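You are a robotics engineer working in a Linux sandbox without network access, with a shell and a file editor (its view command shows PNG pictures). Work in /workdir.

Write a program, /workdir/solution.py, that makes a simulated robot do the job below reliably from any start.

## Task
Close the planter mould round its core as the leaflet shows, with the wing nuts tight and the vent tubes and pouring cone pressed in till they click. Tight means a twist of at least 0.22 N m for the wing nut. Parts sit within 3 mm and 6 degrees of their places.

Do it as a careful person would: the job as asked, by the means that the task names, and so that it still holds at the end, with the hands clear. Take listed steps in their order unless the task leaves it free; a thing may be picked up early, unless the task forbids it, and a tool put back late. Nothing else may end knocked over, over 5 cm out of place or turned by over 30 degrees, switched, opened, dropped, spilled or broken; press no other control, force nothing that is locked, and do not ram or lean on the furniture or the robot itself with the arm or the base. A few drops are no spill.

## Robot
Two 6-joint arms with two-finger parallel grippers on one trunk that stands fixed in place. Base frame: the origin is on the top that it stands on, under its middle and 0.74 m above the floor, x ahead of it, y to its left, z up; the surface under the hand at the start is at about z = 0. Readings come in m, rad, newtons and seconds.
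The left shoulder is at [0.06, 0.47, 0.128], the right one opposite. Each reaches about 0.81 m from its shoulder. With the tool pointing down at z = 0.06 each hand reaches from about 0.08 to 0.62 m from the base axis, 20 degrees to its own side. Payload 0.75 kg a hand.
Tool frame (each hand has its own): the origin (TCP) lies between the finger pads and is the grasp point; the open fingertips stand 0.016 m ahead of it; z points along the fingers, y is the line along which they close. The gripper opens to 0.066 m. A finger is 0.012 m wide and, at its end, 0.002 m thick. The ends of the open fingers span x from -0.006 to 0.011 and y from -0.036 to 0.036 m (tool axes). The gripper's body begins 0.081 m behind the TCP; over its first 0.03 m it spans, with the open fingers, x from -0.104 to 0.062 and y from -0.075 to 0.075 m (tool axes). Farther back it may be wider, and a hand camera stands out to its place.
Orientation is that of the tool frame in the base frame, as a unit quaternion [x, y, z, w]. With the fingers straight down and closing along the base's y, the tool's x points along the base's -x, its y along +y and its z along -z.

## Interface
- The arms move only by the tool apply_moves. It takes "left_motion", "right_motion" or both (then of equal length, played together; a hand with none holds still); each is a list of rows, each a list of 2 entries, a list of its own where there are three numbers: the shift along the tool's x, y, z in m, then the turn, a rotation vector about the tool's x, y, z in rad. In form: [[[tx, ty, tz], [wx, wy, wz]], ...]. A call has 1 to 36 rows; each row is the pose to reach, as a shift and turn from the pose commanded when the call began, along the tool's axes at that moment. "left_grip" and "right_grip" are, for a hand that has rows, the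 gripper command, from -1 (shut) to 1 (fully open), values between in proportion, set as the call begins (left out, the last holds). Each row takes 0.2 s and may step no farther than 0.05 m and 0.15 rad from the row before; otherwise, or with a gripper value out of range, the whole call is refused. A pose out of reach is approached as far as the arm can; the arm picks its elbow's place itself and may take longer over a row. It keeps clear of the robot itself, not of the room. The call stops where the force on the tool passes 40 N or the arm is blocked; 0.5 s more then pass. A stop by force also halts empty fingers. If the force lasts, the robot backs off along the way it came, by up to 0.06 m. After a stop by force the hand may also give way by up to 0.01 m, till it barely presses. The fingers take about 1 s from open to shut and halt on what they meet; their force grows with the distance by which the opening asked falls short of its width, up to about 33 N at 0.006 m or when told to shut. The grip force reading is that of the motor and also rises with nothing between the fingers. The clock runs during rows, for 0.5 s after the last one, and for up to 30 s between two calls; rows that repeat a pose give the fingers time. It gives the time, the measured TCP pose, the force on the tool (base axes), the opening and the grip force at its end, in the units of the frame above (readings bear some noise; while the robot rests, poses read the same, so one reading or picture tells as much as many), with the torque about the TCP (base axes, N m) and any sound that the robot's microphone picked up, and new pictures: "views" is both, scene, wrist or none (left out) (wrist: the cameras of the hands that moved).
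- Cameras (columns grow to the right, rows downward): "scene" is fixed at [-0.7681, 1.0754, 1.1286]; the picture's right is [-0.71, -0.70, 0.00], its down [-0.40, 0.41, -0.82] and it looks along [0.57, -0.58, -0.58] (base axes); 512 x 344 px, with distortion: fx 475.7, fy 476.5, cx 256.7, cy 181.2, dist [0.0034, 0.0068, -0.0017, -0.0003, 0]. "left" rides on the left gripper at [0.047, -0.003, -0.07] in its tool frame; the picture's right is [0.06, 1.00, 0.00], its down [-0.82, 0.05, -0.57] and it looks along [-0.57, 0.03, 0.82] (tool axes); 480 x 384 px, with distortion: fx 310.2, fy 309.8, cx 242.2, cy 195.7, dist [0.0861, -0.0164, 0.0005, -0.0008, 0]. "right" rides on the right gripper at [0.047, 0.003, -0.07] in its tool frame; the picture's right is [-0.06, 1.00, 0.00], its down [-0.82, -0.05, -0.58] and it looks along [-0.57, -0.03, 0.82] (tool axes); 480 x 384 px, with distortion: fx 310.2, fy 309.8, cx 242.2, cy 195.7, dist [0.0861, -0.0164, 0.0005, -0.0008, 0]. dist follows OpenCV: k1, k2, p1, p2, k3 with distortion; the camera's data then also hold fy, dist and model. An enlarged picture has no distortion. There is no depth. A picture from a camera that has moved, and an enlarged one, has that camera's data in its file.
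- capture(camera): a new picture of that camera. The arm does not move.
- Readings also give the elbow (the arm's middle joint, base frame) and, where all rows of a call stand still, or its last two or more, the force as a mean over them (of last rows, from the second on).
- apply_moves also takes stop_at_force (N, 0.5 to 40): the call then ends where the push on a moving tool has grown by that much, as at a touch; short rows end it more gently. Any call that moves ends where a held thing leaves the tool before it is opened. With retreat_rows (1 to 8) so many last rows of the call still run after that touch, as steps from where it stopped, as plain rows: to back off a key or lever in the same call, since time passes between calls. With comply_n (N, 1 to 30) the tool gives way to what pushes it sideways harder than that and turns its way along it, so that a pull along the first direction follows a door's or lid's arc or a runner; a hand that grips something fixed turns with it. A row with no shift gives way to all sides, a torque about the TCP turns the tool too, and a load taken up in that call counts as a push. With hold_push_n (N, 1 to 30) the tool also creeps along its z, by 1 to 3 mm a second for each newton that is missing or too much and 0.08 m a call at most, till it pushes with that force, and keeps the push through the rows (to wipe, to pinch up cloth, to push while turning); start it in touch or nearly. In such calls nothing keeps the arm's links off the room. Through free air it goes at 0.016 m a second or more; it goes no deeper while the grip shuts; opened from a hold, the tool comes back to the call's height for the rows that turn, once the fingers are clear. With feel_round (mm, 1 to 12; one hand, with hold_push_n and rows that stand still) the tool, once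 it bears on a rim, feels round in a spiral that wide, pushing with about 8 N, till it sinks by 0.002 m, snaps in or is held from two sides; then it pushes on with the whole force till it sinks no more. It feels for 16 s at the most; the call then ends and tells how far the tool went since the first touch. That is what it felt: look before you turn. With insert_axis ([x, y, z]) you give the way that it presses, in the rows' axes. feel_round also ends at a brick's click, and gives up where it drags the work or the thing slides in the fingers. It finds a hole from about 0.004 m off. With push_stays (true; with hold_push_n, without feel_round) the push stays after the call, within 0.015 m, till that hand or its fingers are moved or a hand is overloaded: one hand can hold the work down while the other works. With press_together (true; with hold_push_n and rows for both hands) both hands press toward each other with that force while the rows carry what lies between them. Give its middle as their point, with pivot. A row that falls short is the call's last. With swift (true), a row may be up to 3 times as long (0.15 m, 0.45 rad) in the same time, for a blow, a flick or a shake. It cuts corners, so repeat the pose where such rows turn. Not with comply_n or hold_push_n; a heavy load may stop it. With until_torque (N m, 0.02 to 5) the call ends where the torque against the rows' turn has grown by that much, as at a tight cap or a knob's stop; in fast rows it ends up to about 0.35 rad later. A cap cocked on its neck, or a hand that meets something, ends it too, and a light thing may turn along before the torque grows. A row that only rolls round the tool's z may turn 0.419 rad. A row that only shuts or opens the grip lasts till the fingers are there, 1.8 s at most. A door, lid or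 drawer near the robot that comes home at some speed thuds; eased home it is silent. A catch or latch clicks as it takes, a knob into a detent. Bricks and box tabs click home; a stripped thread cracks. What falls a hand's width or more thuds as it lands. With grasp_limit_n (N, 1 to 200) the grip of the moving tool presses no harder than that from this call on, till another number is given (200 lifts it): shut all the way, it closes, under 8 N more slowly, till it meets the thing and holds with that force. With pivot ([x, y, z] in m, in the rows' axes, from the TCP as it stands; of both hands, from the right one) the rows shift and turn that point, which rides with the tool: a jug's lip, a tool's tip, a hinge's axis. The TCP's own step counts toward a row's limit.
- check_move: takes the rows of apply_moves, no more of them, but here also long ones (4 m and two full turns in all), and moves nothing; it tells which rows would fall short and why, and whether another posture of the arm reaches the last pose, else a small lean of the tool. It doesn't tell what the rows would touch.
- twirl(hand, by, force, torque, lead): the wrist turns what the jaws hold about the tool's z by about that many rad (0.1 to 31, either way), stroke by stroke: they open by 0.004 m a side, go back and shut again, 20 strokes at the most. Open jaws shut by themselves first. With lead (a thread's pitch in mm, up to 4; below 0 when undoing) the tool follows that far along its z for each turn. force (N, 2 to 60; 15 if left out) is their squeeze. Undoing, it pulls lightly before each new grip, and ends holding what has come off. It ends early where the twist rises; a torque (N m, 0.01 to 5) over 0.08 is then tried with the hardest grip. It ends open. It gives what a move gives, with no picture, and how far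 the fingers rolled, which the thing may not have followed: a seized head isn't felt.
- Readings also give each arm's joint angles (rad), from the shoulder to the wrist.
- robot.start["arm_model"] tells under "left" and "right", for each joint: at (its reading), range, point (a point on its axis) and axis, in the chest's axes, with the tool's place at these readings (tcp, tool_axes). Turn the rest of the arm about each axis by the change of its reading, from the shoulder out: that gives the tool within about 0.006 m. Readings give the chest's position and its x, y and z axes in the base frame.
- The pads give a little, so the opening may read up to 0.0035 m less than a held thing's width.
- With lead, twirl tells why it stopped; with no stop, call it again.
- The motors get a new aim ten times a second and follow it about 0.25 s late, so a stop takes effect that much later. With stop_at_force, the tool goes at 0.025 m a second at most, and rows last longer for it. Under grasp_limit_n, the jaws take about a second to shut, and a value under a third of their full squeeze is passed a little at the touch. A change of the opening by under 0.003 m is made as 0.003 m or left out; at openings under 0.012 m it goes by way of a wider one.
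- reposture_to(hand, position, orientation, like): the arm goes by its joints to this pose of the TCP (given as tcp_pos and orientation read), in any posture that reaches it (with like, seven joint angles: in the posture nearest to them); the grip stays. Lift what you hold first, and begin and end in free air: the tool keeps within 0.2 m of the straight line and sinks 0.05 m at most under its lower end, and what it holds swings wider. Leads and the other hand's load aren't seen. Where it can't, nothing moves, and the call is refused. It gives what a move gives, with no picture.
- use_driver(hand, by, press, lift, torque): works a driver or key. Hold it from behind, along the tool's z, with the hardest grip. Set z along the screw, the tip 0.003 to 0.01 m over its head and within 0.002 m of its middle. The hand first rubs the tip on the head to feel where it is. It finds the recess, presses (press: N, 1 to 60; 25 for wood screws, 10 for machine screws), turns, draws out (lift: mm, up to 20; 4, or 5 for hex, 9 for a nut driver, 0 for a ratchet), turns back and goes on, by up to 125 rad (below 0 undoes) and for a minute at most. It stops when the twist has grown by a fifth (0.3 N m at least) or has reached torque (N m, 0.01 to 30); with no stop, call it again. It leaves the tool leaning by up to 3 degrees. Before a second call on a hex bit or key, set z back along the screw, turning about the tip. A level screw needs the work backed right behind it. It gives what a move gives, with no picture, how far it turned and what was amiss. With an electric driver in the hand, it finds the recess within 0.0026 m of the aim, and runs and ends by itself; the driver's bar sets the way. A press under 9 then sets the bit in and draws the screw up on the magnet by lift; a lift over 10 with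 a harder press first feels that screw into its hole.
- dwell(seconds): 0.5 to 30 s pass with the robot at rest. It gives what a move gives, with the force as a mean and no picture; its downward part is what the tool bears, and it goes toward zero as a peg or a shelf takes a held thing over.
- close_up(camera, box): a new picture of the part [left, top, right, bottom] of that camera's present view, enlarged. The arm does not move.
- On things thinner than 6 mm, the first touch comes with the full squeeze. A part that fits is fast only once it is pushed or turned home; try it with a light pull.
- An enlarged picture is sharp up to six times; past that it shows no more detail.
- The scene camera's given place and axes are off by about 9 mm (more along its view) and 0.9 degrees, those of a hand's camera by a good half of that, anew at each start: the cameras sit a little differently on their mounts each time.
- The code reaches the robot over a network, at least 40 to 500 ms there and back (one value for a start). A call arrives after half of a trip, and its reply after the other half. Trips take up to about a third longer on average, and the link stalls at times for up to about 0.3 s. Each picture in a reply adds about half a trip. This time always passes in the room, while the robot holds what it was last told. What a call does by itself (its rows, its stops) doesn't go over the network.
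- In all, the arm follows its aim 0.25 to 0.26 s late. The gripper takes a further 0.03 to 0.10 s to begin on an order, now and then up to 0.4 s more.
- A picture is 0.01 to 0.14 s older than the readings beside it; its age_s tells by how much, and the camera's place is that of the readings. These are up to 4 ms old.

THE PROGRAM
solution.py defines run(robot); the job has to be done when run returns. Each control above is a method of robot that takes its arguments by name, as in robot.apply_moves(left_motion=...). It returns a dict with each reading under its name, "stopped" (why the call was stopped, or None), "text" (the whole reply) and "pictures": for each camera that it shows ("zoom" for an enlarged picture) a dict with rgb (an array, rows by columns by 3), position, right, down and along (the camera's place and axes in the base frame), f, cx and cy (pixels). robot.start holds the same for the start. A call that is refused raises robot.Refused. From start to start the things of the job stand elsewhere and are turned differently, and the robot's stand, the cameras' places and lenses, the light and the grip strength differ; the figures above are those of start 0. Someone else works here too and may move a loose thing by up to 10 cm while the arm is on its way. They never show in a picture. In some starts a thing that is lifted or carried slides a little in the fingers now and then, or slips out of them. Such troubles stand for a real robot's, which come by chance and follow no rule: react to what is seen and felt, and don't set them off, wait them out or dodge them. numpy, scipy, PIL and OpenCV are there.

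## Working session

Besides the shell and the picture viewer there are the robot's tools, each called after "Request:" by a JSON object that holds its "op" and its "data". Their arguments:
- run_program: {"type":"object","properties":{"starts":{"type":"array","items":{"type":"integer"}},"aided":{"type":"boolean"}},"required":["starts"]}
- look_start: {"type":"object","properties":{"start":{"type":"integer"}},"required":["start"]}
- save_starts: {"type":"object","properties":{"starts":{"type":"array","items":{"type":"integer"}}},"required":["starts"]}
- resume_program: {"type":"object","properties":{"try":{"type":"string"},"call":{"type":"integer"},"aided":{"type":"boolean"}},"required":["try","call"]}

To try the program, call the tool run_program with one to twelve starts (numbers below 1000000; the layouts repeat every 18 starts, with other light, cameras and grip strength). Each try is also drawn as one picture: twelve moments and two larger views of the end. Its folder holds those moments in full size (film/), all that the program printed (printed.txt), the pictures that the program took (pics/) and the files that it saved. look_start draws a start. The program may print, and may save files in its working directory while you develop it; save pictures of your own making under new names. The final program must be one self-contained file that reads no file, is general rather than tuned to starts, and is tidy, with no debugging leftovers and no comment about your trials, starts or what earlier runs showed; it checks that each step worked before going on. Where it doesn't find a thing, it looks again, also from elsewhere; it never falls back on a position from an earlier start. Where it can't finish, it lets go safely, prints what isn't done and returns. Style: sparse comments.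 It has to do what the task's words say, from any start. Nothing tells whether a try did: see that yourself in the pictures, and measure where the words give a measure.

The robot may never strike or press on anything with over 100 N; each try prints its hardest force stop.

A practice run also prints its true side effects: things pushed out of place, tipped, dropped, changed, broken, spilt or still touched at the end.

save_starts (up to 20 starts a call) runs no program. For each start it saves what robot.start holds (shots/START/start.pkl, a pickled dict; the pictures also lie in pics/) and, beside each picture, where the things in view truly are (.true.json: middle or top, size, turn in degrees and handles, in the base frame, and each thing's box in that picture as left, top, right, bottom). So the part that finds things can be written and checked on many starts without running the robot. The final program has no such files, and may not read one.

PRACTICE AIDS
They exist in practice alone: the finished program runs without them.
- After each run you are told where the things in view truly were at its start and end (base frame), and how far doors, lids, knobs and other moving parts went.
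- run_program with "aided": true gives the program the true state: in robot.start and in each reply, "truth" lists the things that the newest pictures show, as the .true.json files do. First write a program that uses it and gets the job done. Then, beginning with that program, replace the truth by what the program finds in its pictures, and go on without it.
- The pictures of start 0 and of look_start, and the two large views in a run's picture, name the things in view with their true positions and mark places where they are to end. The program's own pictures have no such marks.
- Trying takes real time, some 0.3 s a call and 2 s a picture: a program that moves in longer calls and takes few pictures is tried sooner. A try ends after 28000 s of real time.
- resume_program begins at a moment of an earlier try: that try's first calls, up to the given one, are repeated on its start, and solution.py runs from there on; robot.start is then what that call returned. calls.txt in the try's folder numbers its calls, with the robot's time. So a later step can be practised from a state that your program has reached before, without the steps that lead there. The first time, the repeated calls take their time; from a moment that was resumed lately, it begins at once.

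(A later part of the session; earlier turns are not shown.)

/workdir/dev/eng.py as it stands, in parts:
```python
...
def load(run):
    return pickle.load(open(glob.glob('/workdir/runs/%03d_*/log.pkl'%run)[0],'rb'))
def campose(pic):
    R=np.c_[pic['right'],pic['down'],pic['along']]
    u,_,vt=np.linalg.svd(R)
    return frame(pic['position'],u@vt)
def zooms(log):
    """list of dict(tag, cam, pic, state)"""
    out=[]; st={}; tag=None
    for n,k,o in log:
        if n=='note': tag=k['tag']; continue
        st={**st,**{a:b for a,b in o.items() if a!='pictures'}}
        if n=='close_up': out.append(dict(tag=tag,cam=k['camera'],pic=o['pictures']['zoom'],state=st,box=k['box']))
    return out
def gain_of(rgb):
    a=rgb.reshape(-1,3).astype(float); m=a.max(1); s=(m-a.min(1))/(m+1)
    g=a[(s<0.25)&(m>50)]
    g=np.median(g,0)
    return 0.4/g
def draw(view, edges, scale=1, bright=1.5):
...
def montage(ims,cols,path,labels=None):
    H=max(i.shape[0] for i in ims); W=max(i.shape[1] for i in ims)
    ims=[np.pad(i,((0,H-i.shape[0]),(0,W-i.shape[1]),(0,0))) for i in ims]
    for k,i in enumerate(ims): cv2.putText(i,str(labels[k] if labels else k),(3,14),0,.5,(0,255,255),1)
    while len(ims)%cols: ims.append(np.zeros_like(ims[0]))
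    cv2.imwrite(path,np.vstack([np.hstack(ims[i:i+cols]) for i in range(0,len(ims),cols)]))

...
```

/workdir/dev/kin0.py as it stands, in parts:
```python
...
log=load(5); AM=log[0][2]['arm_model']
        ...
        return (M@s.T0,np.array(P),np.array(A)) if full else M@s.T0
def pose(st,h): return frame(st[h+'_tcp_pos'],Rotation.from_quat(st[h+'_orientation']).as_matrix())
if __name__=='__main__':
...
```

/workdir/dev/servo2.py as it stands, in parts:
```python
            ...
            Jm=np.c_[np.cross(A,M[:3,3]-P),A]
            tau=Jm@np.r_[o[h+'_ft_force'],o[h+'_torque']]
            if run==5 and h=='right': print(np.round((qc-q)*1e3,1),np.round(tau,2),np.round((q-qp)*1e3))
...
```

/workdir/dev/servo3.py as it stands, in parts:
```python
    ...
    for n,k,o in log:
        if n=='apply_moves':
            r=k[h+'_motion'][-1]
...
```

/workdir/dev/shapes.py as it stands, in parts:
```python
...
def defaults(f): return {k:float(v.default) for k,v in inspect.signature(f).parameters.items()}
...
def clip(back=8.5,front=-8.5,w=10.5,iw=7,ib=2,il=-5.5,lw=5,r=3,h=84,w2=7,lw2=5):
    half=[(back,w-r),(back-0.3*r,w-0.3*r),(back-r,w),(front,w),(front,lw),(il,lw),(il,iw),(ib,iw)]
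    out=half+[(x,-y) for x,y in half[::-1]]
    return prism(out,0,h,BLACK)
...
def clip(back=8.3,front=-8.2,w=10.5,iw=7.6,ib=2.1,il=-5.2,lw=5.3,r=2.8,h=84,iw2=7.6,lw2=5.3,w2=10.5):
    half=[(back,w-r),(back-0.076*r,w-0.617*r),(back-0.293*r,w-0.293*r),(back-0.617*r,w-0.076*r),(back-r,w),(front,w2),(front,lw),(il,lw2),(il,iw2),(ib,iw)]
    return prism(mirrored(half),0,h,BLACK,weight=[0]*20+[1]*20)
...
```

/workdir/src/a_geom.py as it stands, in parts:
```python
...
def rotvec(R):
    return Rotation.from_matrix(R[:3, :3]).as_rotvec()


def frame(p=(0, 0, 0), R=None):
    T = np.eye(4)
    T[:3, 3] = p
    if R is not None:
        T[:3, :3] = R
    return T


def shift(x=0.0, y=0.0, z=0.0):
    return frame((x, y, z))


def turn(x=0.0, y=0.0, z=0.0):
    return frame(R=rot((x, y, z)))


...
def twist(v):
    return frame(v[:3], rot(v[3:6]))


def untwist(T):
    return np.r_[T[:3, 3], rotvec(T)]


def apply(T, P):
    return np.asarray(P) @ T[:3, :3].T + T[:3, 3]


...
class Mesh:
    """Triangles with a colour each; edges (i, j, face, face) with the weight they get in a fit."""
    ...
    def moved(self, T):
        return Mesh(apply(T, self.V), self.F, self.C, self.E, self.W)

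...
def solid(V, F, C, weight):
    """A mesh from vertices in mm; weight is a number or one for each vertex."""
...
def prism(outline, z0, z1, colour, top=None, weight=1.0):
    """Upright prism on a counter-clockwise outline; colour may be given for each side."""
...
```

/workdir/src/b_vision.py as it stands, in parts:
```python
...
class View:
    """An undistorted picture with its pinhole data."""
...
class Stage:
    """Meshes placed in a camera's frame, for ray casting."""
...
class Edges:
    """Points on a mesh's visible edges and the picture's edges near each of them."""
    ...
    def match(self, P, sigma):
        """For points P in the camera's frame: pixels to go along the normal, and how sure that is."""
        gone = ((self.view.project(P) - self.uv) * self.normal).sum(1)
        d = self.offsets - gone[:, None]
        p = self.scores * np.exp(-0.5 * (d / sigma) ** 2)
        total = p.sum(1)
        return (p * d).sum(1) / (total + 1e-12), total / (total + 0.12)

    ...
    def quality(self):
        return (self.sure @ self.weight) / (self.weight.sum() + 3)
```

```bash
cd /workdir; cat > dev/show7.py <<'E'
from eng import *
z=zooms(pickle.load(open('/workdir/runs/007_start14/log.pkl','rb')))
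print([(a['cam'],a['box'],a['state'][a['cam']+'_finger_gap']) for a in z])
ims=[cv2.cvtColor((np.clip(a['pic']['rgb']/255*2.2,0,1)**.6*255).astype(np.uint8),cv2.COLOR_RGB2BGR) for a in z if a['cam']=='right']
montage(ims[0:6:2]+ims[3::2],3,'/workdir/tmp/m.png')
E
cd dev; python3 show7.py
```

```text
[('left', [0, 0, 480, 384], 0.0659), ('left', [120, 90, 360, 282], 0.0659), ('right', [0, 0, 480, 384], 0.0659), ('right', [120, 90, 360, 282], 0.0659), ('left', [0, 0, 480, 384], 0.0429), ('left', [120, 90, 360, 282], 0.0429), ('right', [0, 0, 480, 384], 0.0429), ('right', [120, 90, 360, 282], 0.0429), ('left', [0, 0, 480, 384], 0.02), ('left', [120, 90, 360, 282], 0.02), ('right', [0, 0, 480, 384], 0.02), ('right', [120, 90, 360, 282], 0.02), ('left', [0, 0, 480, 384], 0.0), ('left', [120, 90, 360, 282], 0.0), ('right', [0, 0, 480, 384], 0.0), ('right', [120, 90, 360, 282], 0.0)]
```

View /workdir/tmp/m.png

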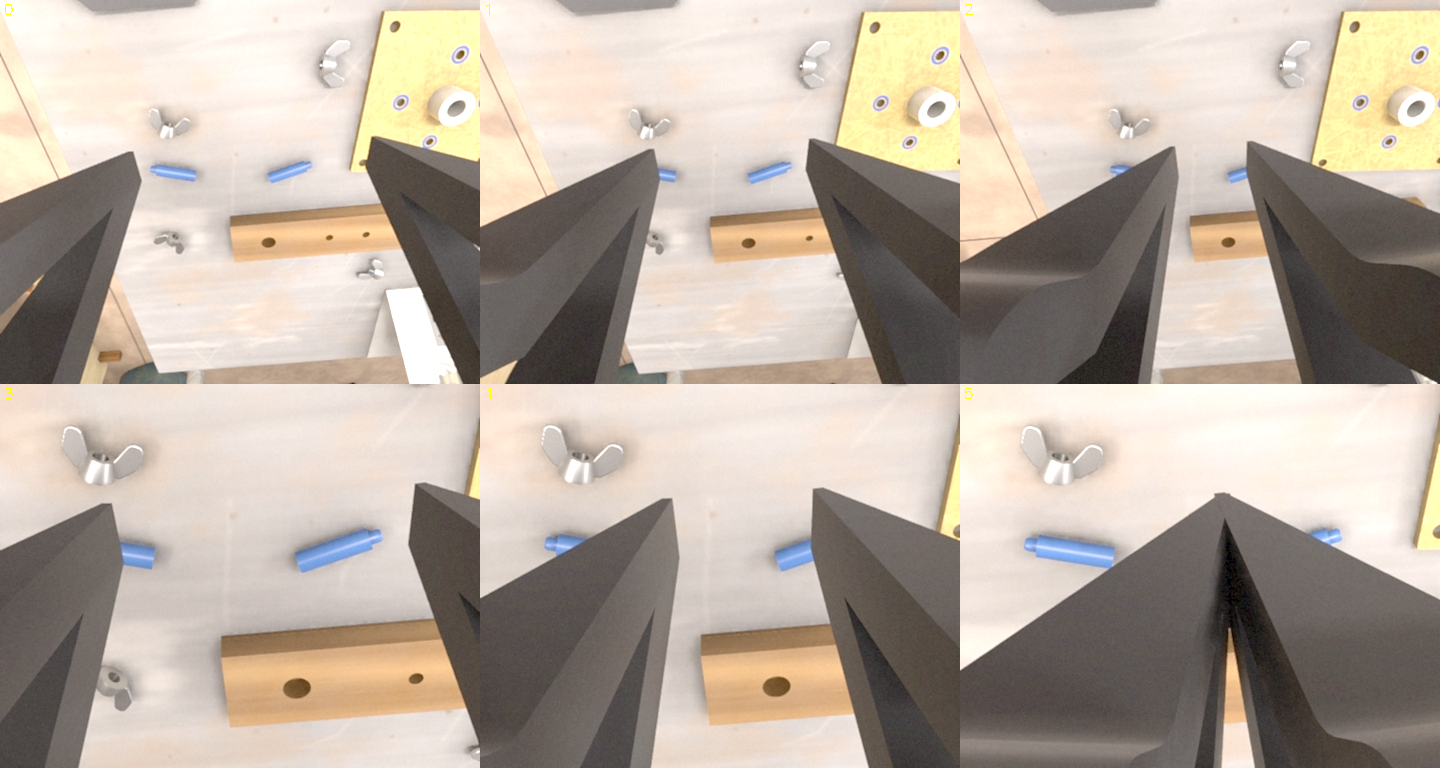

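```bash
cd /workdir; cat > dev/fit_finger.py <<'E'
from shapes import *
from kin0 import pose
def finger(x0=-1.5,x1=6.5,y0=-1,y1=0.3,X0=-23,X1=18,Y0=4,Y1=18,zb=-30,zt=16,Y2=4):
    V=[(x,y,z) for z,c in ((zb,((X1,Y0),(X1,Y1),(X0,Y1),(X0,Y2))),(zt,((x1,y0),(x1,y1),(x0,y1),(x0,y0)))) for x,y in c]
    m=prism(box(1,1),0,1,BLACK,weight=1.0)
    m=solid(V,m.F,BLACK,1.0); m.W[(m.E[:,0]<4)&(m.E[:,1]<4)]=0
    return m
def both(gap,**k):
    a=finger(**k); b=Mesh(a.V*[1,-1,1],a.F[:,::-1],a.C,a.E,a.W)
    return a.moved(shift(y=gap/2))+b.moved(shift(y=-gap/2))
if __name__=='__main__':
  sets=[]
  for s in (14,1,2,3,4,5):
    z=zooms(pickle.load(open('/workdir/runs/007_start%d/log.pkl'%s,'rb')))
    for h in ('left','right'):
        zs=[a for a in z if a['cam']==h]; g=gain_of(zs[0]['pic']['rgb'])
        X=inv(pose(zs[0]['state'],h))@campose(zs[0]['pic'])
        sets.append(dict(s=s,h=h,X0=X,T=inv(X),views=[(View(a['pic'],g),a['state'][h+'_finger_gap']) for a in zs[:6]]))
  par=defaults(finger); free=['x0','x1','y0','y1','X0','X1','Y0','Y1']; nf=len(free); N=nf+6*len(sets); p0=dict(par)
  for sigma in (40,30,20,14,10,7,5,3,2,1.5,1.2):
    for rep in range(2):
        H=np.zeros((N,N)); g=np.zeros(N)
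        for i,S in enumerate(sets):
            S['es']=[]
            for v,gap in S['views']:
                if sigma>10 and v.f>400: continue
                m=both(gap,**par); T=S['T']
                e=Edges(v,m,T,Stage([(m,T)]),2.5*sigma+2,150); S['es'].append(e)
                a,b=m.E[e.edge,0],m.E[e.edge,1]
                dV=[(both(gap,**{**par,k:par[k]+.01}).V-m.V)/.01 for k in free]
                D=np.array([d[a]+e.t[:,None]*(d[b]-d[a]) for d in dV])
                P=apply(T,e.P); d,sure=e.match(P,sigma); e.sure=sure; e.res=d
                n=np.c_[e.normal,-(e.normal*P[:,:2]).sum(1)/P[:,2]]*(v.f/P[:,2:]); n=n@T[:3,:3]
                Jm=np.c_[(D*n).sum(2).T,n,np.cross(e.P,n)]; w=sure/(1+sigma**2)/10
                idx=np.r_[np.arange(nf),nf+6*i+np.arange(6)]
                H[np.ix_(idx,idx)]+=Jm.T@(Jm*w[:,None]); g[idx]+=Jm.T@(d*w)
            # prior on the camera
            f=lambda u: untwist(inv(S['X0'])@inv(S['T']@twist(u)))
            r=f(np.zeros(6)); Jp=np.array([(f(np.eye(6)[k]*1e-6)-r)/1e-6 for k in range(6)]).T
            W=np.diag(1/np.array([.003]*3+[.006]*3)**2); idx=nf+6*i+np.arange(6)
            H[np.ix_(idx,idx)]+=Jp.T@W@Jp; g[idx]-=Jp.T@W@r; S['r']=r
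        for j,k in enumerate(free): H[j,j]+=1/4.; g[j]-=(par[k]-p0[k])/4.
        x=np.linalg.solve(H,g)
        for j,k in enumerate(free): par[k]+=x[j]
        for i,S in enumerate(sets): S['T']=S['T']@twist(x[nf+6*i:nf+6*i+6])
  C=np.sqrt(np.diag(inv(H)))
  print({k:'%.2f+-%.2f'%(par[k],C[j]) for j,k in enumerate(free)})
  for S in sets: print(S['s'],S['h'],S['r'][:3]*1e3,S['r'][3:]/DEG,np.round([e.quality() for e in S['es']],2),np.round([np.sqrt((e.res**2@e.sure)/e.sure.sum()) for e in S['es']],2))
  print(sets[0]['X0'],sets[1]['X0'],sets[2]['X0'],sets[3]['X0'])
  montage([draw(e.view,[e]) for e in sets[1]['es']],3,'/workdir/tmp/m.png')
E
cd dev; time python3 fit_finger.py
```

```text
{'x0': '-3.94+-0.67', 'x1': '8.18+-0.67', 'y0': '1.12+-0.06', 'y1': '0.15+-0.05', 'X0': '-17.45+-0.67', 'X1': '16.25+-0.66', 'Y0': '-4.10+-0.05', 'Y1': '23.46+-0.29'}
14 left [2.0417 1.1618 0.3154] [ 0.0845 -0.1221 -0.5818] [0.62 0.56 0.66 0.51 0.77 0.64] [0.76 1.03 0.85 1.08 0.78 1.03]
14 right [-2.611  -2.922   4.0562] [-0.173   0.076   0.3565] [0.62 0.56 0.67 0.53 0.76 0.63] [0.67 0.99 0.74 1.16 0.86 1.  ]
1 left [ 2.7092 -0.6861 -0.8022] [ 0.1232  0.1087 -0.4794] [0.51 0.43 0.57 0.42 0.56 0.52] [0.87 1.05 1.24 0.98 0.85 0.87]
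1 right [ 3.1914 -0.6341 -1.6203] [ 0.2217 -0.2098 -0.4265] [0.56 0.43 0.6  0.48 0.7  0.5 ] [1.03 1.43 0.69 0.87 1.01 1.34]
2 left [ 1.2037  0.0092 -1.2072] [0.0617 0.0303 0.3416] [0.61 0.47 0.63 0.54 0.73 0.61] [0.75 1.2  0.65 0.79 0.8  1.13]
2 right [ 1.8643 -4.0335  6.1837] [ 0.1094 -0.1245 -0.0282] [0.7  0.62 0.71 0.67 0.66 0.62] [0.73 1.   0.77 0.86 0.89 0.87]
3 left [-0.8133 -0.7353  2.5787] [-0.017  -0.0652  0.4894] [0.67 0.5  0.69 0.57 0.77 0.62] [0.8  1.12 0.74 0.98 0.79 0.98]
3 right [-2.7524 -2.2015 -1.7421] [ 0.3092 -0.1393 -0.0347] [0.68 0.59 0.69 0.54 0.79 0.64] [0.67 0.86 0.81 1.05 0.72 0.9 ]
4 left [-3.7152  3.1814  0.5631] [-0.1721  0.0541  0.2183] [0.62 0.48 0.66 0.53 0.68 0.55] [0.65 1.17 0.78 1.2  0.83 0.95]
4 right [ 0.3312 -1.8916  9.2377] [-0.1704  0.0798  0.3771] [0.65 0.32 0.7  0.57 0.78 0.64] [0.89 1.35 0.84 0.96 0.82 0.95]
5 left [ 1.8107 -1.6905  5.8408] [-0.0992 -0.3439  0.1647] [0.66 0.53 0.63 0.62 0.64 0.55] [0.8  1.06 0.97 0.97 0.85 0.88]
5 right [-2.556   0.061   3.1597] [-0.0487 -0.0865  0.1051] [0.68 0.59 0.69 0.55 0.77 0.64] [0.74 0.88 0.75 1.2  0.75 0.88]
[[ 0.0574 -0.8164 -0.5746  0.0475]
 [ 0.9984  0.0461  0.0342 -0.0026]
 [-0.0014 -0.5756  0.8177 -0.0697]
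 [ 0.      0.      0.      1.    ]] [[-0.0612 -0.8178 -0.5722  0.047 ]
 [ 0.9981 -0.0505 -0.0345  0.0021]
 [-0.0007 -0.5733  0.8194 -0.0703]
 [ 0.      0.      0.      1.    ]] [[ 0.0606 -0.8165 -0.5742  0.0473]
 [ 0.9982  0.0503  0.0338 -0.0026]
 [ 0.0012 -0.5752  0.818  -0.0701]
 [ 0.      0.      0.      1.    ]] [[-0.0578 -0.8155 -0.5759  0.0478]
 [ 0.9983 -0.0467 -0.0342  0.0022]
 [ 0.001  -0.5769  0.8168 -0.0705]
 [ 0.      0.      0.      1.    ]]
real	0m13.106s
user	0m12.171s
sys	0m0.748s
```

View /workdir/tmp/m.png

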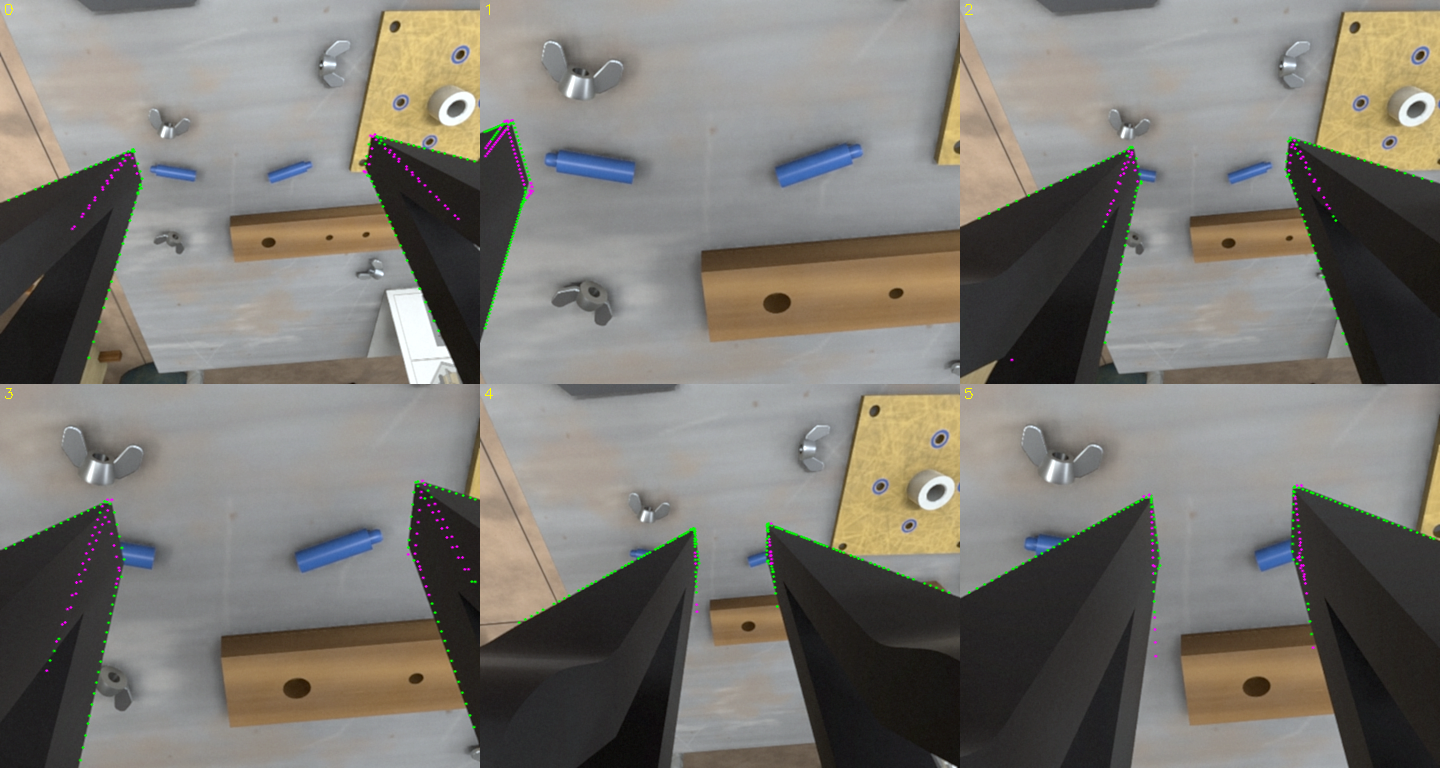

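```bash
cd /workdir; python3 - <<'E'
s=open('dev/fit_finger.py').read()
s=s.replace("(X0,Y2))","(X0,Y0))").replace("x0=-1.5,x1=6.5,y0=-1,y1=0.3,X0=-23,X1=18,Y0=4,Y1=18","x0=-3,x1=7,y0=0,y1=1.3,X0=-23,X1=17,Y0=4,Y1=22")
s=s.replace("for j,k in enumerate(free): H[j,j]+=1/4.; g[j]-=(par[k]-p0[k])/4.","for j,k in enumerate(free):\n            w=1/4. if sigma<6 else 1e3; H[j,j]+=w; g[j]-=(par[k]-p0[k])*w")
s=s.replace("m.W[(m.E[:,0]<4)&(m.E[:,1]<4)]=0","m.W[(m.E[:,0]<4)&(m.E[:,1]<4)]=0; m.crease[:]=False")
s=s.replace("return a.moved(shift(y=gap/2))+b.moved(shift(y=-gap/2))","m=a.moved(shift(y=gap/2))+b.moved(shift(y=-gap/2)); m.crease[:]=False; return m")
s=s.replace("  print(sets[0]['X0'],sets[1]['X0'],sets[2]['X0'],sets[3]['X0'])\n","").replace("1.5,1.2):","2,1.5,1.5,1.2,1.2):")
open('dev/fit_finger.py','w').write(s)
E
cd dev; time python3 fit_finger.py
```

```text
{'x0': '-2.51+-0.67', 'x1': '7.48+-0.67', 'y0': '-0.09+-0.05', 'y1': '1.55+-0.18', 'X0': '-19.15+-0.72', 'X1': '16.35+-0.70', 'Y0': '4.61+-0.12', 'Y1': '22.70+-0.65'}
14 left [1.8499 0.8979 1.6355] [ 0.0178 -0.082  -0.676 ] [0.87 0.86 0.87 0.87 0.87 0.87] [0.27 0.31 0.27 0.26 0.3  0.42]
14 right [-2.5253 -3.1898  5.5361] [-0.2226  0.0758  0.3992] [0.88 0.86 0.88 0.87 0.87 0.87] [0.17 0.21 0.22 0.29 0.35 0.37]
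1 left [  4.3656   2.2497 -10.6592] [ 0.0426  0.0155 -0.1299] [0.87 0.87 0.88 0.88 0.86 0.86] [0.25 0.25 0.19 0.22 0.4  0.43]
1 right [ 3.6836  0.4507 -5.0014] [0.2778 0.1445 0.1968] [0.88 0.87 0.88 0.88 0.87 0.87] [0.19 0.25 0.24 0.23 0.31 0.37]
2 left [ 0.3085  0.5288 -2.8529] [ 0.0449  0.151  -0.0408] [0.88 0.87 0.88 0.88 0.87 0.87] [0.17 0.17 0.16 0.25 0.27 0.39]
2 right [1.8049 1.0507 1.7332] [ 0.0441 -0.1267 -0.3688] [0.88 0.86 0.88 0.88 0.88 0.87] [0.17 0.23 0.18 0.26 0.23 0.32]
3 left [-0.5606 -0.7575  3.3656] [-0.0019 -0.2586  0.5293] [0.87 0.85 0.87 0.87 0.87 0.87] [0.43 0.41 0.37 0.29 0.26 0.46]
3 right [-2.6193 -2.2102 -0.6139] [ 0.4012 -0.1662 -0.0539] [0.88 0.87 0.87 0.88 0.87 0.87] [0.2  0.21 0.31 0.25 0.26 0.52]
4 left [-4.362   2.8856  1.7052] [-0.3017  0.408   0.1562] [0.87 0.85 0.87 0.87 0.87 0.86] [0.23 0.41 0.25 0.39 0.29 0.53]
4 right [ 0.6814 -2.2178 10.8706] [-0.2112 -0.0422  0.5377] [0.88 0.78 0.88 0.87 0.87 0.87] [0.22 0.45 0.22 0.36 0.28 0.5 ]
5 left [1.6729 3.6397 2.1943] [ 0.0101 -0.3844  0.3162] [0.87 0.86 0.87 0.87 0.86 0.86] [0.4  0.43 0.27 0.21 0.4  0.46]
5 right [-2.1391 -0.1597  4.4298] [-0.097  -0.2999  0.0853] [0.87 0.85 0.87 0.87 0.87 0.87] [0.27 0.23 0.3  0.39 0.4  0.46]
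real	0m13.277s
user	0m12.992s
sys	0m0.556s
```

Request:
{"op": "save_starts", "data": {"starts": [22,31,40,48,103,207]}}

```text
shots/22: start.pkl, pics/000_scene.true.json, pics/000_right.true.json, pics/000_left.true.json
shots/31: start.pkl, pics/000_scene.true.json, pics/000_right.true.json, pics/000_left.true.json
shots/40: start.pkl, pics/000_scene.true.json, pics/000_right.true.json, pics/000_left.true.json
shots/48: start.pkl, pics/000_scene.true.json, pics/000_right.true.json, pics/000_left.true.json
shots/103: start.pkl, pics/000_scene.true.json, pics/000_right.true.json, pics/000_left.true.json
shots/207: start.pkl, pics/000_scene.true.json, pics/000_right.true.json, pics/000_left.true.json
```

```bash
cd /workdir; python3 - <<'E'
import pickle,numpy as np,cv2,glob
from scipy.spatial.transform import Rotation as R
np.set_printoptions(precision=4, suppress=True, linewidth=200)
for s in (0,1,4,12,13,22,31,103):
    st=pickle.load(open(f'shots/{s}/start.pkl','rb'))
    for h in ('left','right'):
        m=st['arm_model'][h]; P=np.array(m['point']); q=np.array(m['at'])[[0,1,3,4,5,6]]
        e=R.from_euler('ZYXYXY'[:2],[q[0],q[1]]).inv().apply(P[3]-P[1])
        Rm=R.from_euler('ZYX',[q[0],q[1]+q[2]-np.pi/2,q[3]])*R.from_euler('YX',q[4:])*R.from_euler('Y',np.pi/2)
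        print(s,h,P[1],e,R.from_euler('ZY',[q[0],q[1]+q[2]-np.pi/2]).inv().apply(P[5]-P[3]),Rm.inv().apply(np.array(m['tcp'])-P[5]),np.abs(Rm.as_matrix().T-m['tool_axes']).max().round(4),st['chest position'])
ims=[]
for s in (22,31,40,48,103,207):
    st=pickle.load(open(f'shots/{s}/start.pkl','rb'))
    ims.append(st['pictures']['scene']['rgb'][:,:,::-1])
cv2.imwrite('tmp/m.png',np.vstack([np.hstack(ims[:3]),np.hstack(ims[3:])]))
E
```

```text
0 left [0.06 0.47 0.  ] [-0.0122 -0.086   0.2933] [ 0.0533 -0.2949  0.0151] [-0.0001  0.0057  0.1997] 0.0287 [0.0002, -0.0001, 0.1279]
0 right [ 0.06 -0.47  0.  ] [ 0.0595 -0.      0.3   ] [ 0.3001 -0.     -0.    ] [-0.     -0.      0.1998] 0.0009 [0.0002, -0.0001, 0.1279]
1 left [0.06 0.47 0.  ] [-0.0845 -0.1193  0.2687] [-0.0535 -0.2897  0.0563] [-0.0002  0.0057  0.1997] 0.0287 [0.0, 0.0001, 0.1279]
1 right [ 0.06 -0.47  0.  ] [0.0596 0.     0.3   ] [0.3 0.  0. ] [-0.0001  0.      0.1997] 0.0009 [0.0, 0.0001, 0.1279]
4 left [0.06 0.47 0.  ] [-0.0647 -0.1045  0.2801] [-0.0382 -0.2878  0.0755] [-0.0001  0.0062  0.1996] 0.0313 [-0.0001, -0.0, 0.1279]
4 right [ 0.06 -0.47  0.  ] [ 0.0595 -0.      0.3   ] [ 0.3 -0.  -0. ] [-0.0001  0.0001  0.1997] 0.0009 [-0.0001, -0.0, 0.1279]
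12 left [0.06 0.47 0.  ] [ 0.0273 -0.0424  0.3017] [ 0.1064 -0.2714  0.0712] [-0.      0.0046  0.1997] 0.0228 [0.0001, 0.0001, 0.1281]
12 right [ 0.06 -0.47  0.  ] [ 0.0595 -0.      0.3   ] [ 0.3 -0.   0. ] [-0.     -0.      0.1998] 0.0008 [0.0001, 0.0001, 0.1281]
13 left [0.06 0.47 0.  ] [-0.109  -0.1388  0.2498] [-0.0602 -0.2882  0.0581] [-0.      0.0066  0.1996] 0.0326 [-0.0001, -0.0001, 0.1279]
13 right [ 0.06 -0.47  0.  ] [0.0595 0.     0.3   ] [ 0.3 -0.   0. ] [-0.0001 -0.0001  0.1998] 0.0008 [-0.0001, -0.0001, 0.1279]
22 left [0.06 0.47 0.  ] [-0.005  -0.0778  0.2958] [ 0.0552 -0.2949 -0.0043] [-0.0001  0.0055  0.1997] 0.0274 [-0.0002, 0.0, 0.1279]
22 right [ 0.06 -0.47  0.  ] [ 0.0595 -0.      0.3001] [ 0.3     0.0001 -0.0001] [-0.     -0.      0.1997] 0.0008 [-0.0002, 0.0, 0.1279]
31 left [0.06 0.47 0.  ] [-0.0889 -0.1233  0.2655] [-0.0499 -0.2882  0.0665] [-0.0001  0.0062  0.1996] 0.0312 [0.0001, -0.0, 0.1281]
31 right [ 0.06 -0.47  0.  ] [ 0.0595 -0.      0.3   ] [ 0.3     0.0001 -0.    ] [-0.0002 -0.      0.1997] 0.0008 [0.0001, -0.0, 0.1281]
103 left [0.06 0.47 0.  ] [-0.0721 -0.1105  0.2759] [-0.0419 -0.2883  0.0716] [-0.0001  0.0061  0.1996] 0.0308 [0.0001, -0.0, 0.128]
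103 right [ 0.06 -0.47  0.  ] [0.0595 0.     0.3   ] [ 0.3    -0.      0.0001] [-0.0001 -0.      0.1997] 0.0009 [0.0001, -0.0, 0.128]
```

View /workdir/tmp/m.png

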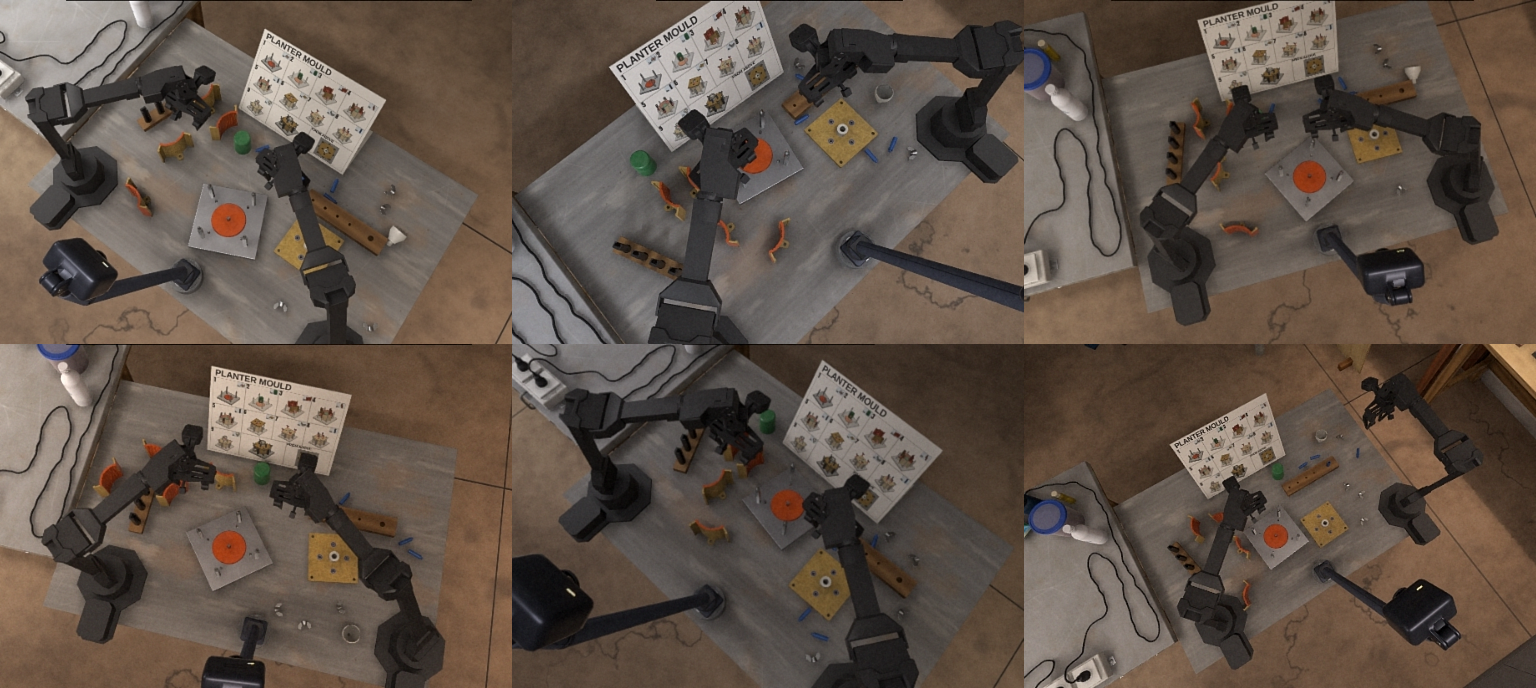

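```bash
cd /workdir; python3 - <<'E'
import pickle,numpy as np,json,glob
for s in (13,31,103,4,22,40):
    seen={}
    for f in glob.glob(f'shots/{s}/pics/*.true.json'):
        d=json.load(open(f)); d=d if isinstance(d,list) else d.get('things',d)
        for t in d:
            seen[(t['name'],tuple(t.get('middle',t.get('top')))[:2])]=t.get('turn_degrees',t.get('turn',t.get('turned')))
    print(s,[(k[0].split()[-1],k[1],v) for k,v in sorted(seen.items()) if k[0].split()[-1] in('plate','lid','core','cone','quarter')])
st=pickle.load(open(f'shots/13/start.pkl','rb')); m=st['arm_model']['left']; print(m['at'],m['axis'],m['range'])
print(t)
E
```

```text
Traceback (most recent call last):
  File "<stdin>", line 7, in <module>
TypeError: 'NoneType' object is not iterable
```

```bash
cd /workdir; head -c 500 shots/31/pics/000_scene.true.json; echo; grep -A3 -E "^(13|4)\b" tmp/truth.txt | head -8 | cut -c1-600; python3 - <<'E'
import pickle
st=pickle.load(open(f'shots/13/start.pkl','rb')); m=st['arm_model']['left']; print(m['at'],m['axis'],m['range'])
E
```

```text
{"time_s": 0.0, "things": [{"name": "mould plate", "centre": [0.384, 0.026, 0.063], "size": [0.21, 0.21, 0.126], "yaw": -102.0, "tilt": 0, "foot_top_z": [0.0, 0.126], "box": [219, 109, 292, 205]}, {"name": "mould core", "centre": [0.57, 0.276, 0.035], "size": [0.058, 0.056, 0.069], "yaw": -109.0, "tilt": 0, "foot_top_z": [0.0, 0.069], "box": [118, 150, 145, 176]}, {"name": "mould quarter", "centre": [0.276, 0.221, 0.045], "size": [0.043, 0.119, 0.09], "yaw": -95.0, "tilt": 0, "foot_top_z": [0.0,
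[0.90251, 0.28955, 0.0, 1.12137, 0.00175, 1.75283, 0.8985] [[0.0, 0.0, -1.0], [0.7849, 0.6196, 0.0], [0.0, 0.0, 0.0], [0.7849, 0.6196, 0.0], [-0.6117, 0.7749, -0.1591], [0.7851, 0.6194, -0.0018], [0.0152, -0.0163, 0.9998]] [[-3.05433, 3.05433], [-1.81514, 1.22173], [0.0, 0.0], [0.03491, 3.10669], [-3.05433, 3.05433], [-1.8326, 2.19911], [-3.05433, 3.05433]]
```

```bash
cd /workdir; python3 - <<'E'
import pickle,numpy as np,json,glob
for s in (13,31,103,4,22,40):
    seen={}
    for f in glob.glob(f'shots/{s}/pics/*.true.json'):
        for t in json.load(open(f))['things']:
            seen[(t['name'],tuple(t['centre'][:2]))]=(int(t['yaw']),t['tilt'])
    print(s,[(k[0].split()[-1],*k[1],*v) for k,v in sorted(seen.items()) if k[0].split()[-1] in('plate','lid','core','cone','quarter')])
E
```

```text
13 [('core', 0.57, 0.276, -109, 0), ('lid', 0.27, -0.217, -90, 0), ('plate', 0.384, 0.026, -102, 0), ('quarter', 0.149, 0.135, -152, 0), ('quarter', 0.276, 0.22, -95, 0), ('quarter', 0.416, 0.213, 87, 0), ('quarter', 0.432, 0.292, 87, 0)]
31 [('core', 0.57, 0.276, -109, 0), ('lid', 0.27, -0.217, -90, 0), ('plate', 0.384, 0.026, -102, 0), ('quarter', 0.149, 0.135, -152, 0), ('quarter', 0.276, 0.221, -95, 0), ('quarter', 0.415, 0.213, 87, 0), ('quarter', 0.432, 0.293, 87, 0)]
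103 [('core', 0.57, 0.276, -109, 0), ('lid', 0.27, -0.217, -90, 0), ('plate', 0.384, 0.026, -102, 0), ('quarter', 0.149, 0.135, -152, 0), ('quarter', 0.276, 0.221, -95, 0), ('quarter', 0.415, 0.213, 87, 0), ('quarter', 0.432, 0.293, 87, 0)]
4 [('core', 0.446, 0.121, 13, 0), ('lid', 0.293, -0.244, -91, 0), ('plate', 0.213, 0.003, -65, 0), ('quarter', 0.107, 0.262, -21, 0), ('quarter', 0.299, 0.276, -113, 0), ('quarter', 0.464, 0.21, 80, 0), ('quarter', 0.493, 0.298, -97, 0)]
22 [('core', 0.446, 0.121, 13, 0), ('lid', 0.293, -0.244, -91, 0), ('plate', 0.213, 0.003, -65, 0), ('quarter', 0.107, 0.262, -21, 0), ('quarter', 0.299, 0.276, -113, 0), ('quarter', 0.464, 0.21, 80, 0), ('quarter', 0.493, 0.298, -97, 0)]
40 [('core', 0.446, 0.121, 13, 0), ('lid', 0.293, -0.244, -91, 0), ('plate', 0.213, 0.003, -65, 0), ('quarter', 0.107, 0.262, -21, 0), ('quarter', 0.299, 0.276, -113, 0), ('quarter', 0.464, 0.21, 80, 0), ('quarter', 0.493, 0.298, -97, 0)]
```

```bash
cd /workdir; cat > src/d_arm.py <<'E'
# ---------------------------------------------------------------- arms

UPPER, FORE, HAND = np.array([0.05955, 0, 0.3]), 0.3, 0.1997
FRICTION = np.array([4.5, 10.0, 9.0, 3.0, 3.5, 5.0]) * 1e-3     # how far each joint trails its command
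LEVER = np.array([0.5, 0.5, 0.35, 0.2, 0.25, 0.06])
JOINTS = [0, 1, 3, 4, 5, 6]
OPEN = 0.066


def spin(axis, a):
    R = np.zeros(np.shape(a) + (3, 3))
    i, j = (axis + 1) % 3, (axis + 2) % 3
    R[..., axis, axis] = 1
    R[..., i, i] = R[..., j, j] = np.cos(a)
    R[..., j, i], R[..., i, j] = np.sin(a), -np.sin(a)
    return R


def frames(p, R):
    T = np.zeros(R.shape[:-2] + (4, 4))
    T[..., :3, :3], T[..., :3, 3], T[..., 3, 3] = R, p, 1
    return T


def camera_frame(pic):
    u, _, vt = np.linalg.svd(np.c_[pic["right"], pic["down"], pic["along"]])
    return frame(pic["position"], u @ vt)


class Arm:
    """One arm. Joint angles q are the true ones: the readings plus the calibrated offsets."""

    def __init__(self, robot, side):
        self.robot, self.side = robot, side
        model = robot.start["arm_model"][side]
        self.shoulder = np.add(model["point"][1], robot.start["chest position"])
        self.limits = np.array(model["range"])[JOINTS]
        self.offset, self.lag, self.q = np.zeros(6), np.zeros(6), np.zeros(6)
        self.read(robot.start)
        self.nominal = inv(self.tool) @ camera_frame(robot.start["pictures"][side])
        self.mount = self.nominal
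        self.opening, self.held = self.gap, None

    def chain(self, q):
        """Elbow, wrist and tool pose."""
        base = spin(2, q[..., 0])
        fore = base @ spin(1, q[..., 1] + q[..., 2] - np.pi / 2)
        R = fore @ spin(0, q[..., 3]) @ spin(1, q[..., 4] + np.pi / 2) @ spin(2, q[..., 5])
        elbow = self.shoulder + base @ spin(1, q[..., 1]) @ UPPER
        wrist = elbow + FORE * fore[..., 0]
        return elbow, wrist, frames(wrist + HAND * R[..., 2], R)

    def fk(self, q):
        return self.chain(q)[2]

    def ik(self, T):
        w = T[..., :3, 3] - HAND * T[..., :3, 2] - self.shoulder
        yaw, rise = np.arctan2(w[..., 1], w[..., 0]), np.arctan2(w[..., 2], norm(w[..., :2], axis=-1))
        d, a = norm(w, axis=-1), norm(UPPER)
        upper = np.pi / 2 - rise - np.arccos(np.clip((a * a + d * d - FORE ** 2) / (2 * a * d), -1, 1))
        upper -= np.arctan2(UPPER[0], UPPER[2])
        pitch = np.arccos(np.clip((FORE ** 2 + d * d - a * a) / (2 * FORE * d), -1, 1)) - rise
        M = np.swapaxes(spin(2, yaw) @ spin(1, pitch), -1, -2) @ T[..., :3, :3]
        return np.stack([yaw, upper, pitch + np.pi / 2 - upper, np.arctan2(M[..., 1, 2], -M[..., 2, 2]),
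                         np.arccos(np.clip(M[..., 0, 2], -1, 1)), np.arctan2(M[..., 0, 1], -M[..., 0, 0])], -1)

    def ease(self, q):
        """How far a posture is from the joints' stops and from singular postures, in rad."""
        read = q - self.offset
        stops = np.minimum(read - self.limits[:, 0], self.limits[:, 1] - read).min(-1) - 0.04
        own = np.minimum.reduce([q[..., 2] - 0.55, q[..., 4] - 0.25, 2.0 - abs(q[..., 3]), 2.7 - q[..., 2]])
        return np.minimum(stops, own)

    def read(self, reply):
        get = lambda name: reply[self.side + "_" + name]
        self.q = self.ik(frame(get("tcp_pos"), Rotation.from_quat(get("orientation")).as_matrix())) + self.offset
        self.tool = self.fk(self.q)
        self.gap, self.squeeze = get("finger_gap"), get("gripper_force")
        self.force, self.torque = np.array(get("ft_force")), np.array(get("torque"))
        self.reply = reply

    def call(self, name, **args):
        reply = getattr(self.robot, name)(**args)
        self.read(reply)
        return reply

    def rows(self, commands, step):
        """Rows through the joint commands, for as far as one call goes, and the commands that are left."""
        at = self.q - self.offset + self.lag
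        origin, rows, last = inv(self.fk(at)), [], np.zeros(6)
        commands = list(commands)
        while commands and len(rows) < 34 and norm(last[3:]) < 2.4:
            share = 1.0
            while True:
                q = at + share * (commands[0] - at)
                row = untwist(origin @ self.fk(q))
                excess = max(norm(row[:3] - last[:3]) / step, norm(row[3:] - last[3:]) / min(0.14, 12 * step))
                if excess <= 1:
                    break
                share /= np.ceil(excess)
            if share == 1.0:
                commands.pop(0)
            rows.append([row[:3].tolist(), row[3:].tolist()])
            at, last = q, row
        return rows, at, commands

    def follow(self, path, step=0.04, opening=None, hold=0, contact=False, **args):
        """Goes through joint angles, leading each joint by its friction. False if the robot stopped early."""
        commands, lag, at = [], self.lag, self.q
        for q in path:
            moves = abs(q - at) * LEVER > 0.15 * MM
            lead = np.where(moves, np.sign(q - at) * FRICTION, lag)
            if not commands and step < 0.02 and norm(lead - lag) > 0.004:
                commands.append(at - self.offset + (lead + lag) / 2 + (lead - lag) / 4)
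            at, lag = np.where(moves, q, at), lead
            commands.append(at - self.offset + lag)
        if opening is not None:
            self.opening = opening
            args[self.side + "_grip"] = float(np.clip(2 * opening / OPEN - 1, -1, 1))
        while commands:
            rows, command, commands = self.rows(commands, step)
            before = self.q
            reply = self.call("apply_moves", **{self.side + "_motion": rows + rows[-1:] * hold * (not commands)}, **args)
            trail = command + self.offset - self.q
            if reply["stopped"]:
                self.lag = np.zeros(6)
                return False
            if contact:
                self.lag = trail
            else:
                moved = (self.q - before) * np.sign(lag) > 0.0015
                self.lag = np.where(moved & (not commands), lag, np.clip(trail, -FRICTION, FRICTION))
        return True

    def error(self, T, point=(0, 0, 0)):
        """Where a point of the tool should go to be as in pose T, and the turn that is missing."""
        return apply(T, point) - apply(self.tool, point), norm(rotvec(inv(self.tool) @ T))

    def settle(self, T, point=(0, 0, 0), within=0.5 * MM, tries=6):
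        for _ in range(tries):
            gap, twist_ = self.error(T, point)
            if norm(gap) < within and twist_ < 16 * within:
                return True
            self.follow([self.ik(T)], step=0.02)
        return False
E
cat > dev/dbg.py <<'E'
import pickle, time, numpy as np
class Log:
    """robot wrapper that keeps every call"""
    def __init__(s, robot):
        s.r=robot; s.log=[('start',{},robot.start)]; s.Refused=robot.Refused; s.start=robot.start; s.t0=time.time(); s.wall=0
    def __getattr__(s,name):
        def f(**k):
            t=time.time(); out=getattr(s.r,name)(**k); out['wall']=time.time()-t; s.wall+=out['wall']
            s.log.append((name,k,out)); return out
        return f
    def note(s,tag,**k): s.log.append(('note',dict(tag=tag,**k),{}))
    def save(s): pickle.dump(s.log,open('log.pkl','wb'))
def say(*a):
    with open('o.txt','a') as f: print(*a,file=f)
E
cat > solution.py <<'E'
import sys; sys.path.insert(0,'/workdir/dev')
from eng import *
from dbg import *
def run(robot):
    r=Log(robot); rng=np.random.default_rng(0)
    try:
        a=Arm(r,'left')
        DOWN=turn(y=np.pi)
        for k in range(14):
            while True:
                T=shift(rng.uniform(.2,.4),rng.uniform(-.02,.15),.2)@turn(*rng.uniform(-.4,.4,2))@turn(z=rng.uniform(-2,2))@DOWN
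                q=a.ik(T); qh=a.ik(shift(z=.04)@T)
                if min(a.ease(q),a.ease(qh))>0: break
            a.follow([qh]); e0=a.error(a.fk(qh))[0]
            a.follow([a.ik(shift(z=z)@T) for z in (.03,.02,.01,0)],step=.01)
            es=[]; 
            for i in range(6):
                es.append('%.1f/%.1f'%(norm(a.error(T)[0])*1e3,a.error(T)[1]/DEG))
                say('   ',np.round((q-a.q)*1e3,1),np.round(a.error(T)[0]*1e3,1))
                if norm(a.error(T)[0])<.0004: break
                a.follow([q],step=.02)
            T2=shift(z=-.012)@T
            a.follow([a.ik(shift(z=z)@T) for z in (-.004,-.008,-.012)],step=.005)
            say(np.round(q,2),np.round(e0*1e3,1),es,'ins',np.round(a.error(T2)[0]*1e3,1))
            a.follow([qh])
        print(r.wall,len(r.log),a.reply['time_s'])
    finally: r.save()
E
```

```text
(no output)
```

Request:
{"op": "run_program", "data": {"starts": [14], "aided": true}}

```text
start 14: the program ran to its end; ended at 162 s after 127 calls; force stops 0; side effects: none; picture: runs/013_start14/film.png
truly, at the start (base frame, m): mould plate middle [0.31, 0.008, 0.063], turned -90.0 degrees; mould core middle [0.5, 0.069, 0.035], turned 166.0 degrees; mould quarter middle [0.344, 0.511, 0.045], turned 125.0 degrees; flange clip middle [0.247, 0.384, 0.047], turned 90.0 degrees; mould quarter middle [0.335, 0.284, 0.045], turned 125.0 degrees; flange clip middle [0.299, 0.384, 0.047], turned 90.0 degrees; mould quarter middle [0.445, 0.174, 0.045], turned -114.0 degrees; flange clip middle [0.351, 0.384, 0.047], turned 90.0 degrees; mould quarter middle [0.525, 0.322, 0.045], turned 26.0 degrees; flange clip middle [0.403, 0.384, 0.047], turned 90.0 degrees; mould lid middle [0.265, -0.198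, 0.015], turned -94.0 degrees; wing nut middle [0.22, -0.31, 0.009], turned 176.0 degrees; vent tube middle [0.438, 0.05, 0.007], turned 73.0 degrees; wing nut middle [0.419, -0.5, 0.009], turned 51.0 degrees; vent tube middle [0.319, -0.477, 0.007], turned 73.0 degrees; wing nut middle [0.263, -0.47, 0.009], turned -113.0 degrees
truly, at the end (base frame, m): mould plate middle [0.31, 0.008, 0.063], turned -90.0 degrees; mould core middle [0.5, 0.069, 0.035], turned 166.0 degrees; mould quarter middle [0.344, 0.511, 0.045], turned 125.0 degrees; flange clip middle [0.247, 0.384, 0.047], turned 90.0 degrees; mould quarter middle [0.335, 0.284, 0.045], turned 125.0 degrees; flange clip middle [0.299, 0.384, 0.047], turned 90.0 degrees; mould quarter middle [0.445, 0.174, 0.045], turned -114.0 degrees; flange clip middle [0.351, 0.384, 0.047], turned 90.0 degrees; mould quarter middle [0.525, 0.322, 0.045], turned 26.0 degrees; flange clip middle [0.403, 0.384, 0.047], turned 90.0 degrees; mould lid middle [0.265, -0.198, 0.015], turned -94.0 degrees; wing nut middle [0.22, -0.31, 0.009], turned 176.0 degrees; vent tube middle [0.438, 0.05, 0.007], turned 73.0 degrees; wing nut middle [0.419, -0.5, 0.009], turned 51.0 degrees; vent tube middle [0.319, -0.477, 0.007], turned 73.0 degrees; wing nut middle [0.263, -0.47, 0.009], turned -113.0 degrees
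89.4981746673584 128 162.2
```

```bash
cd /workdir; cat runs/012*/o.txt
```

```text
cat: 'runs/012*/o.txt': No such file or directory
```

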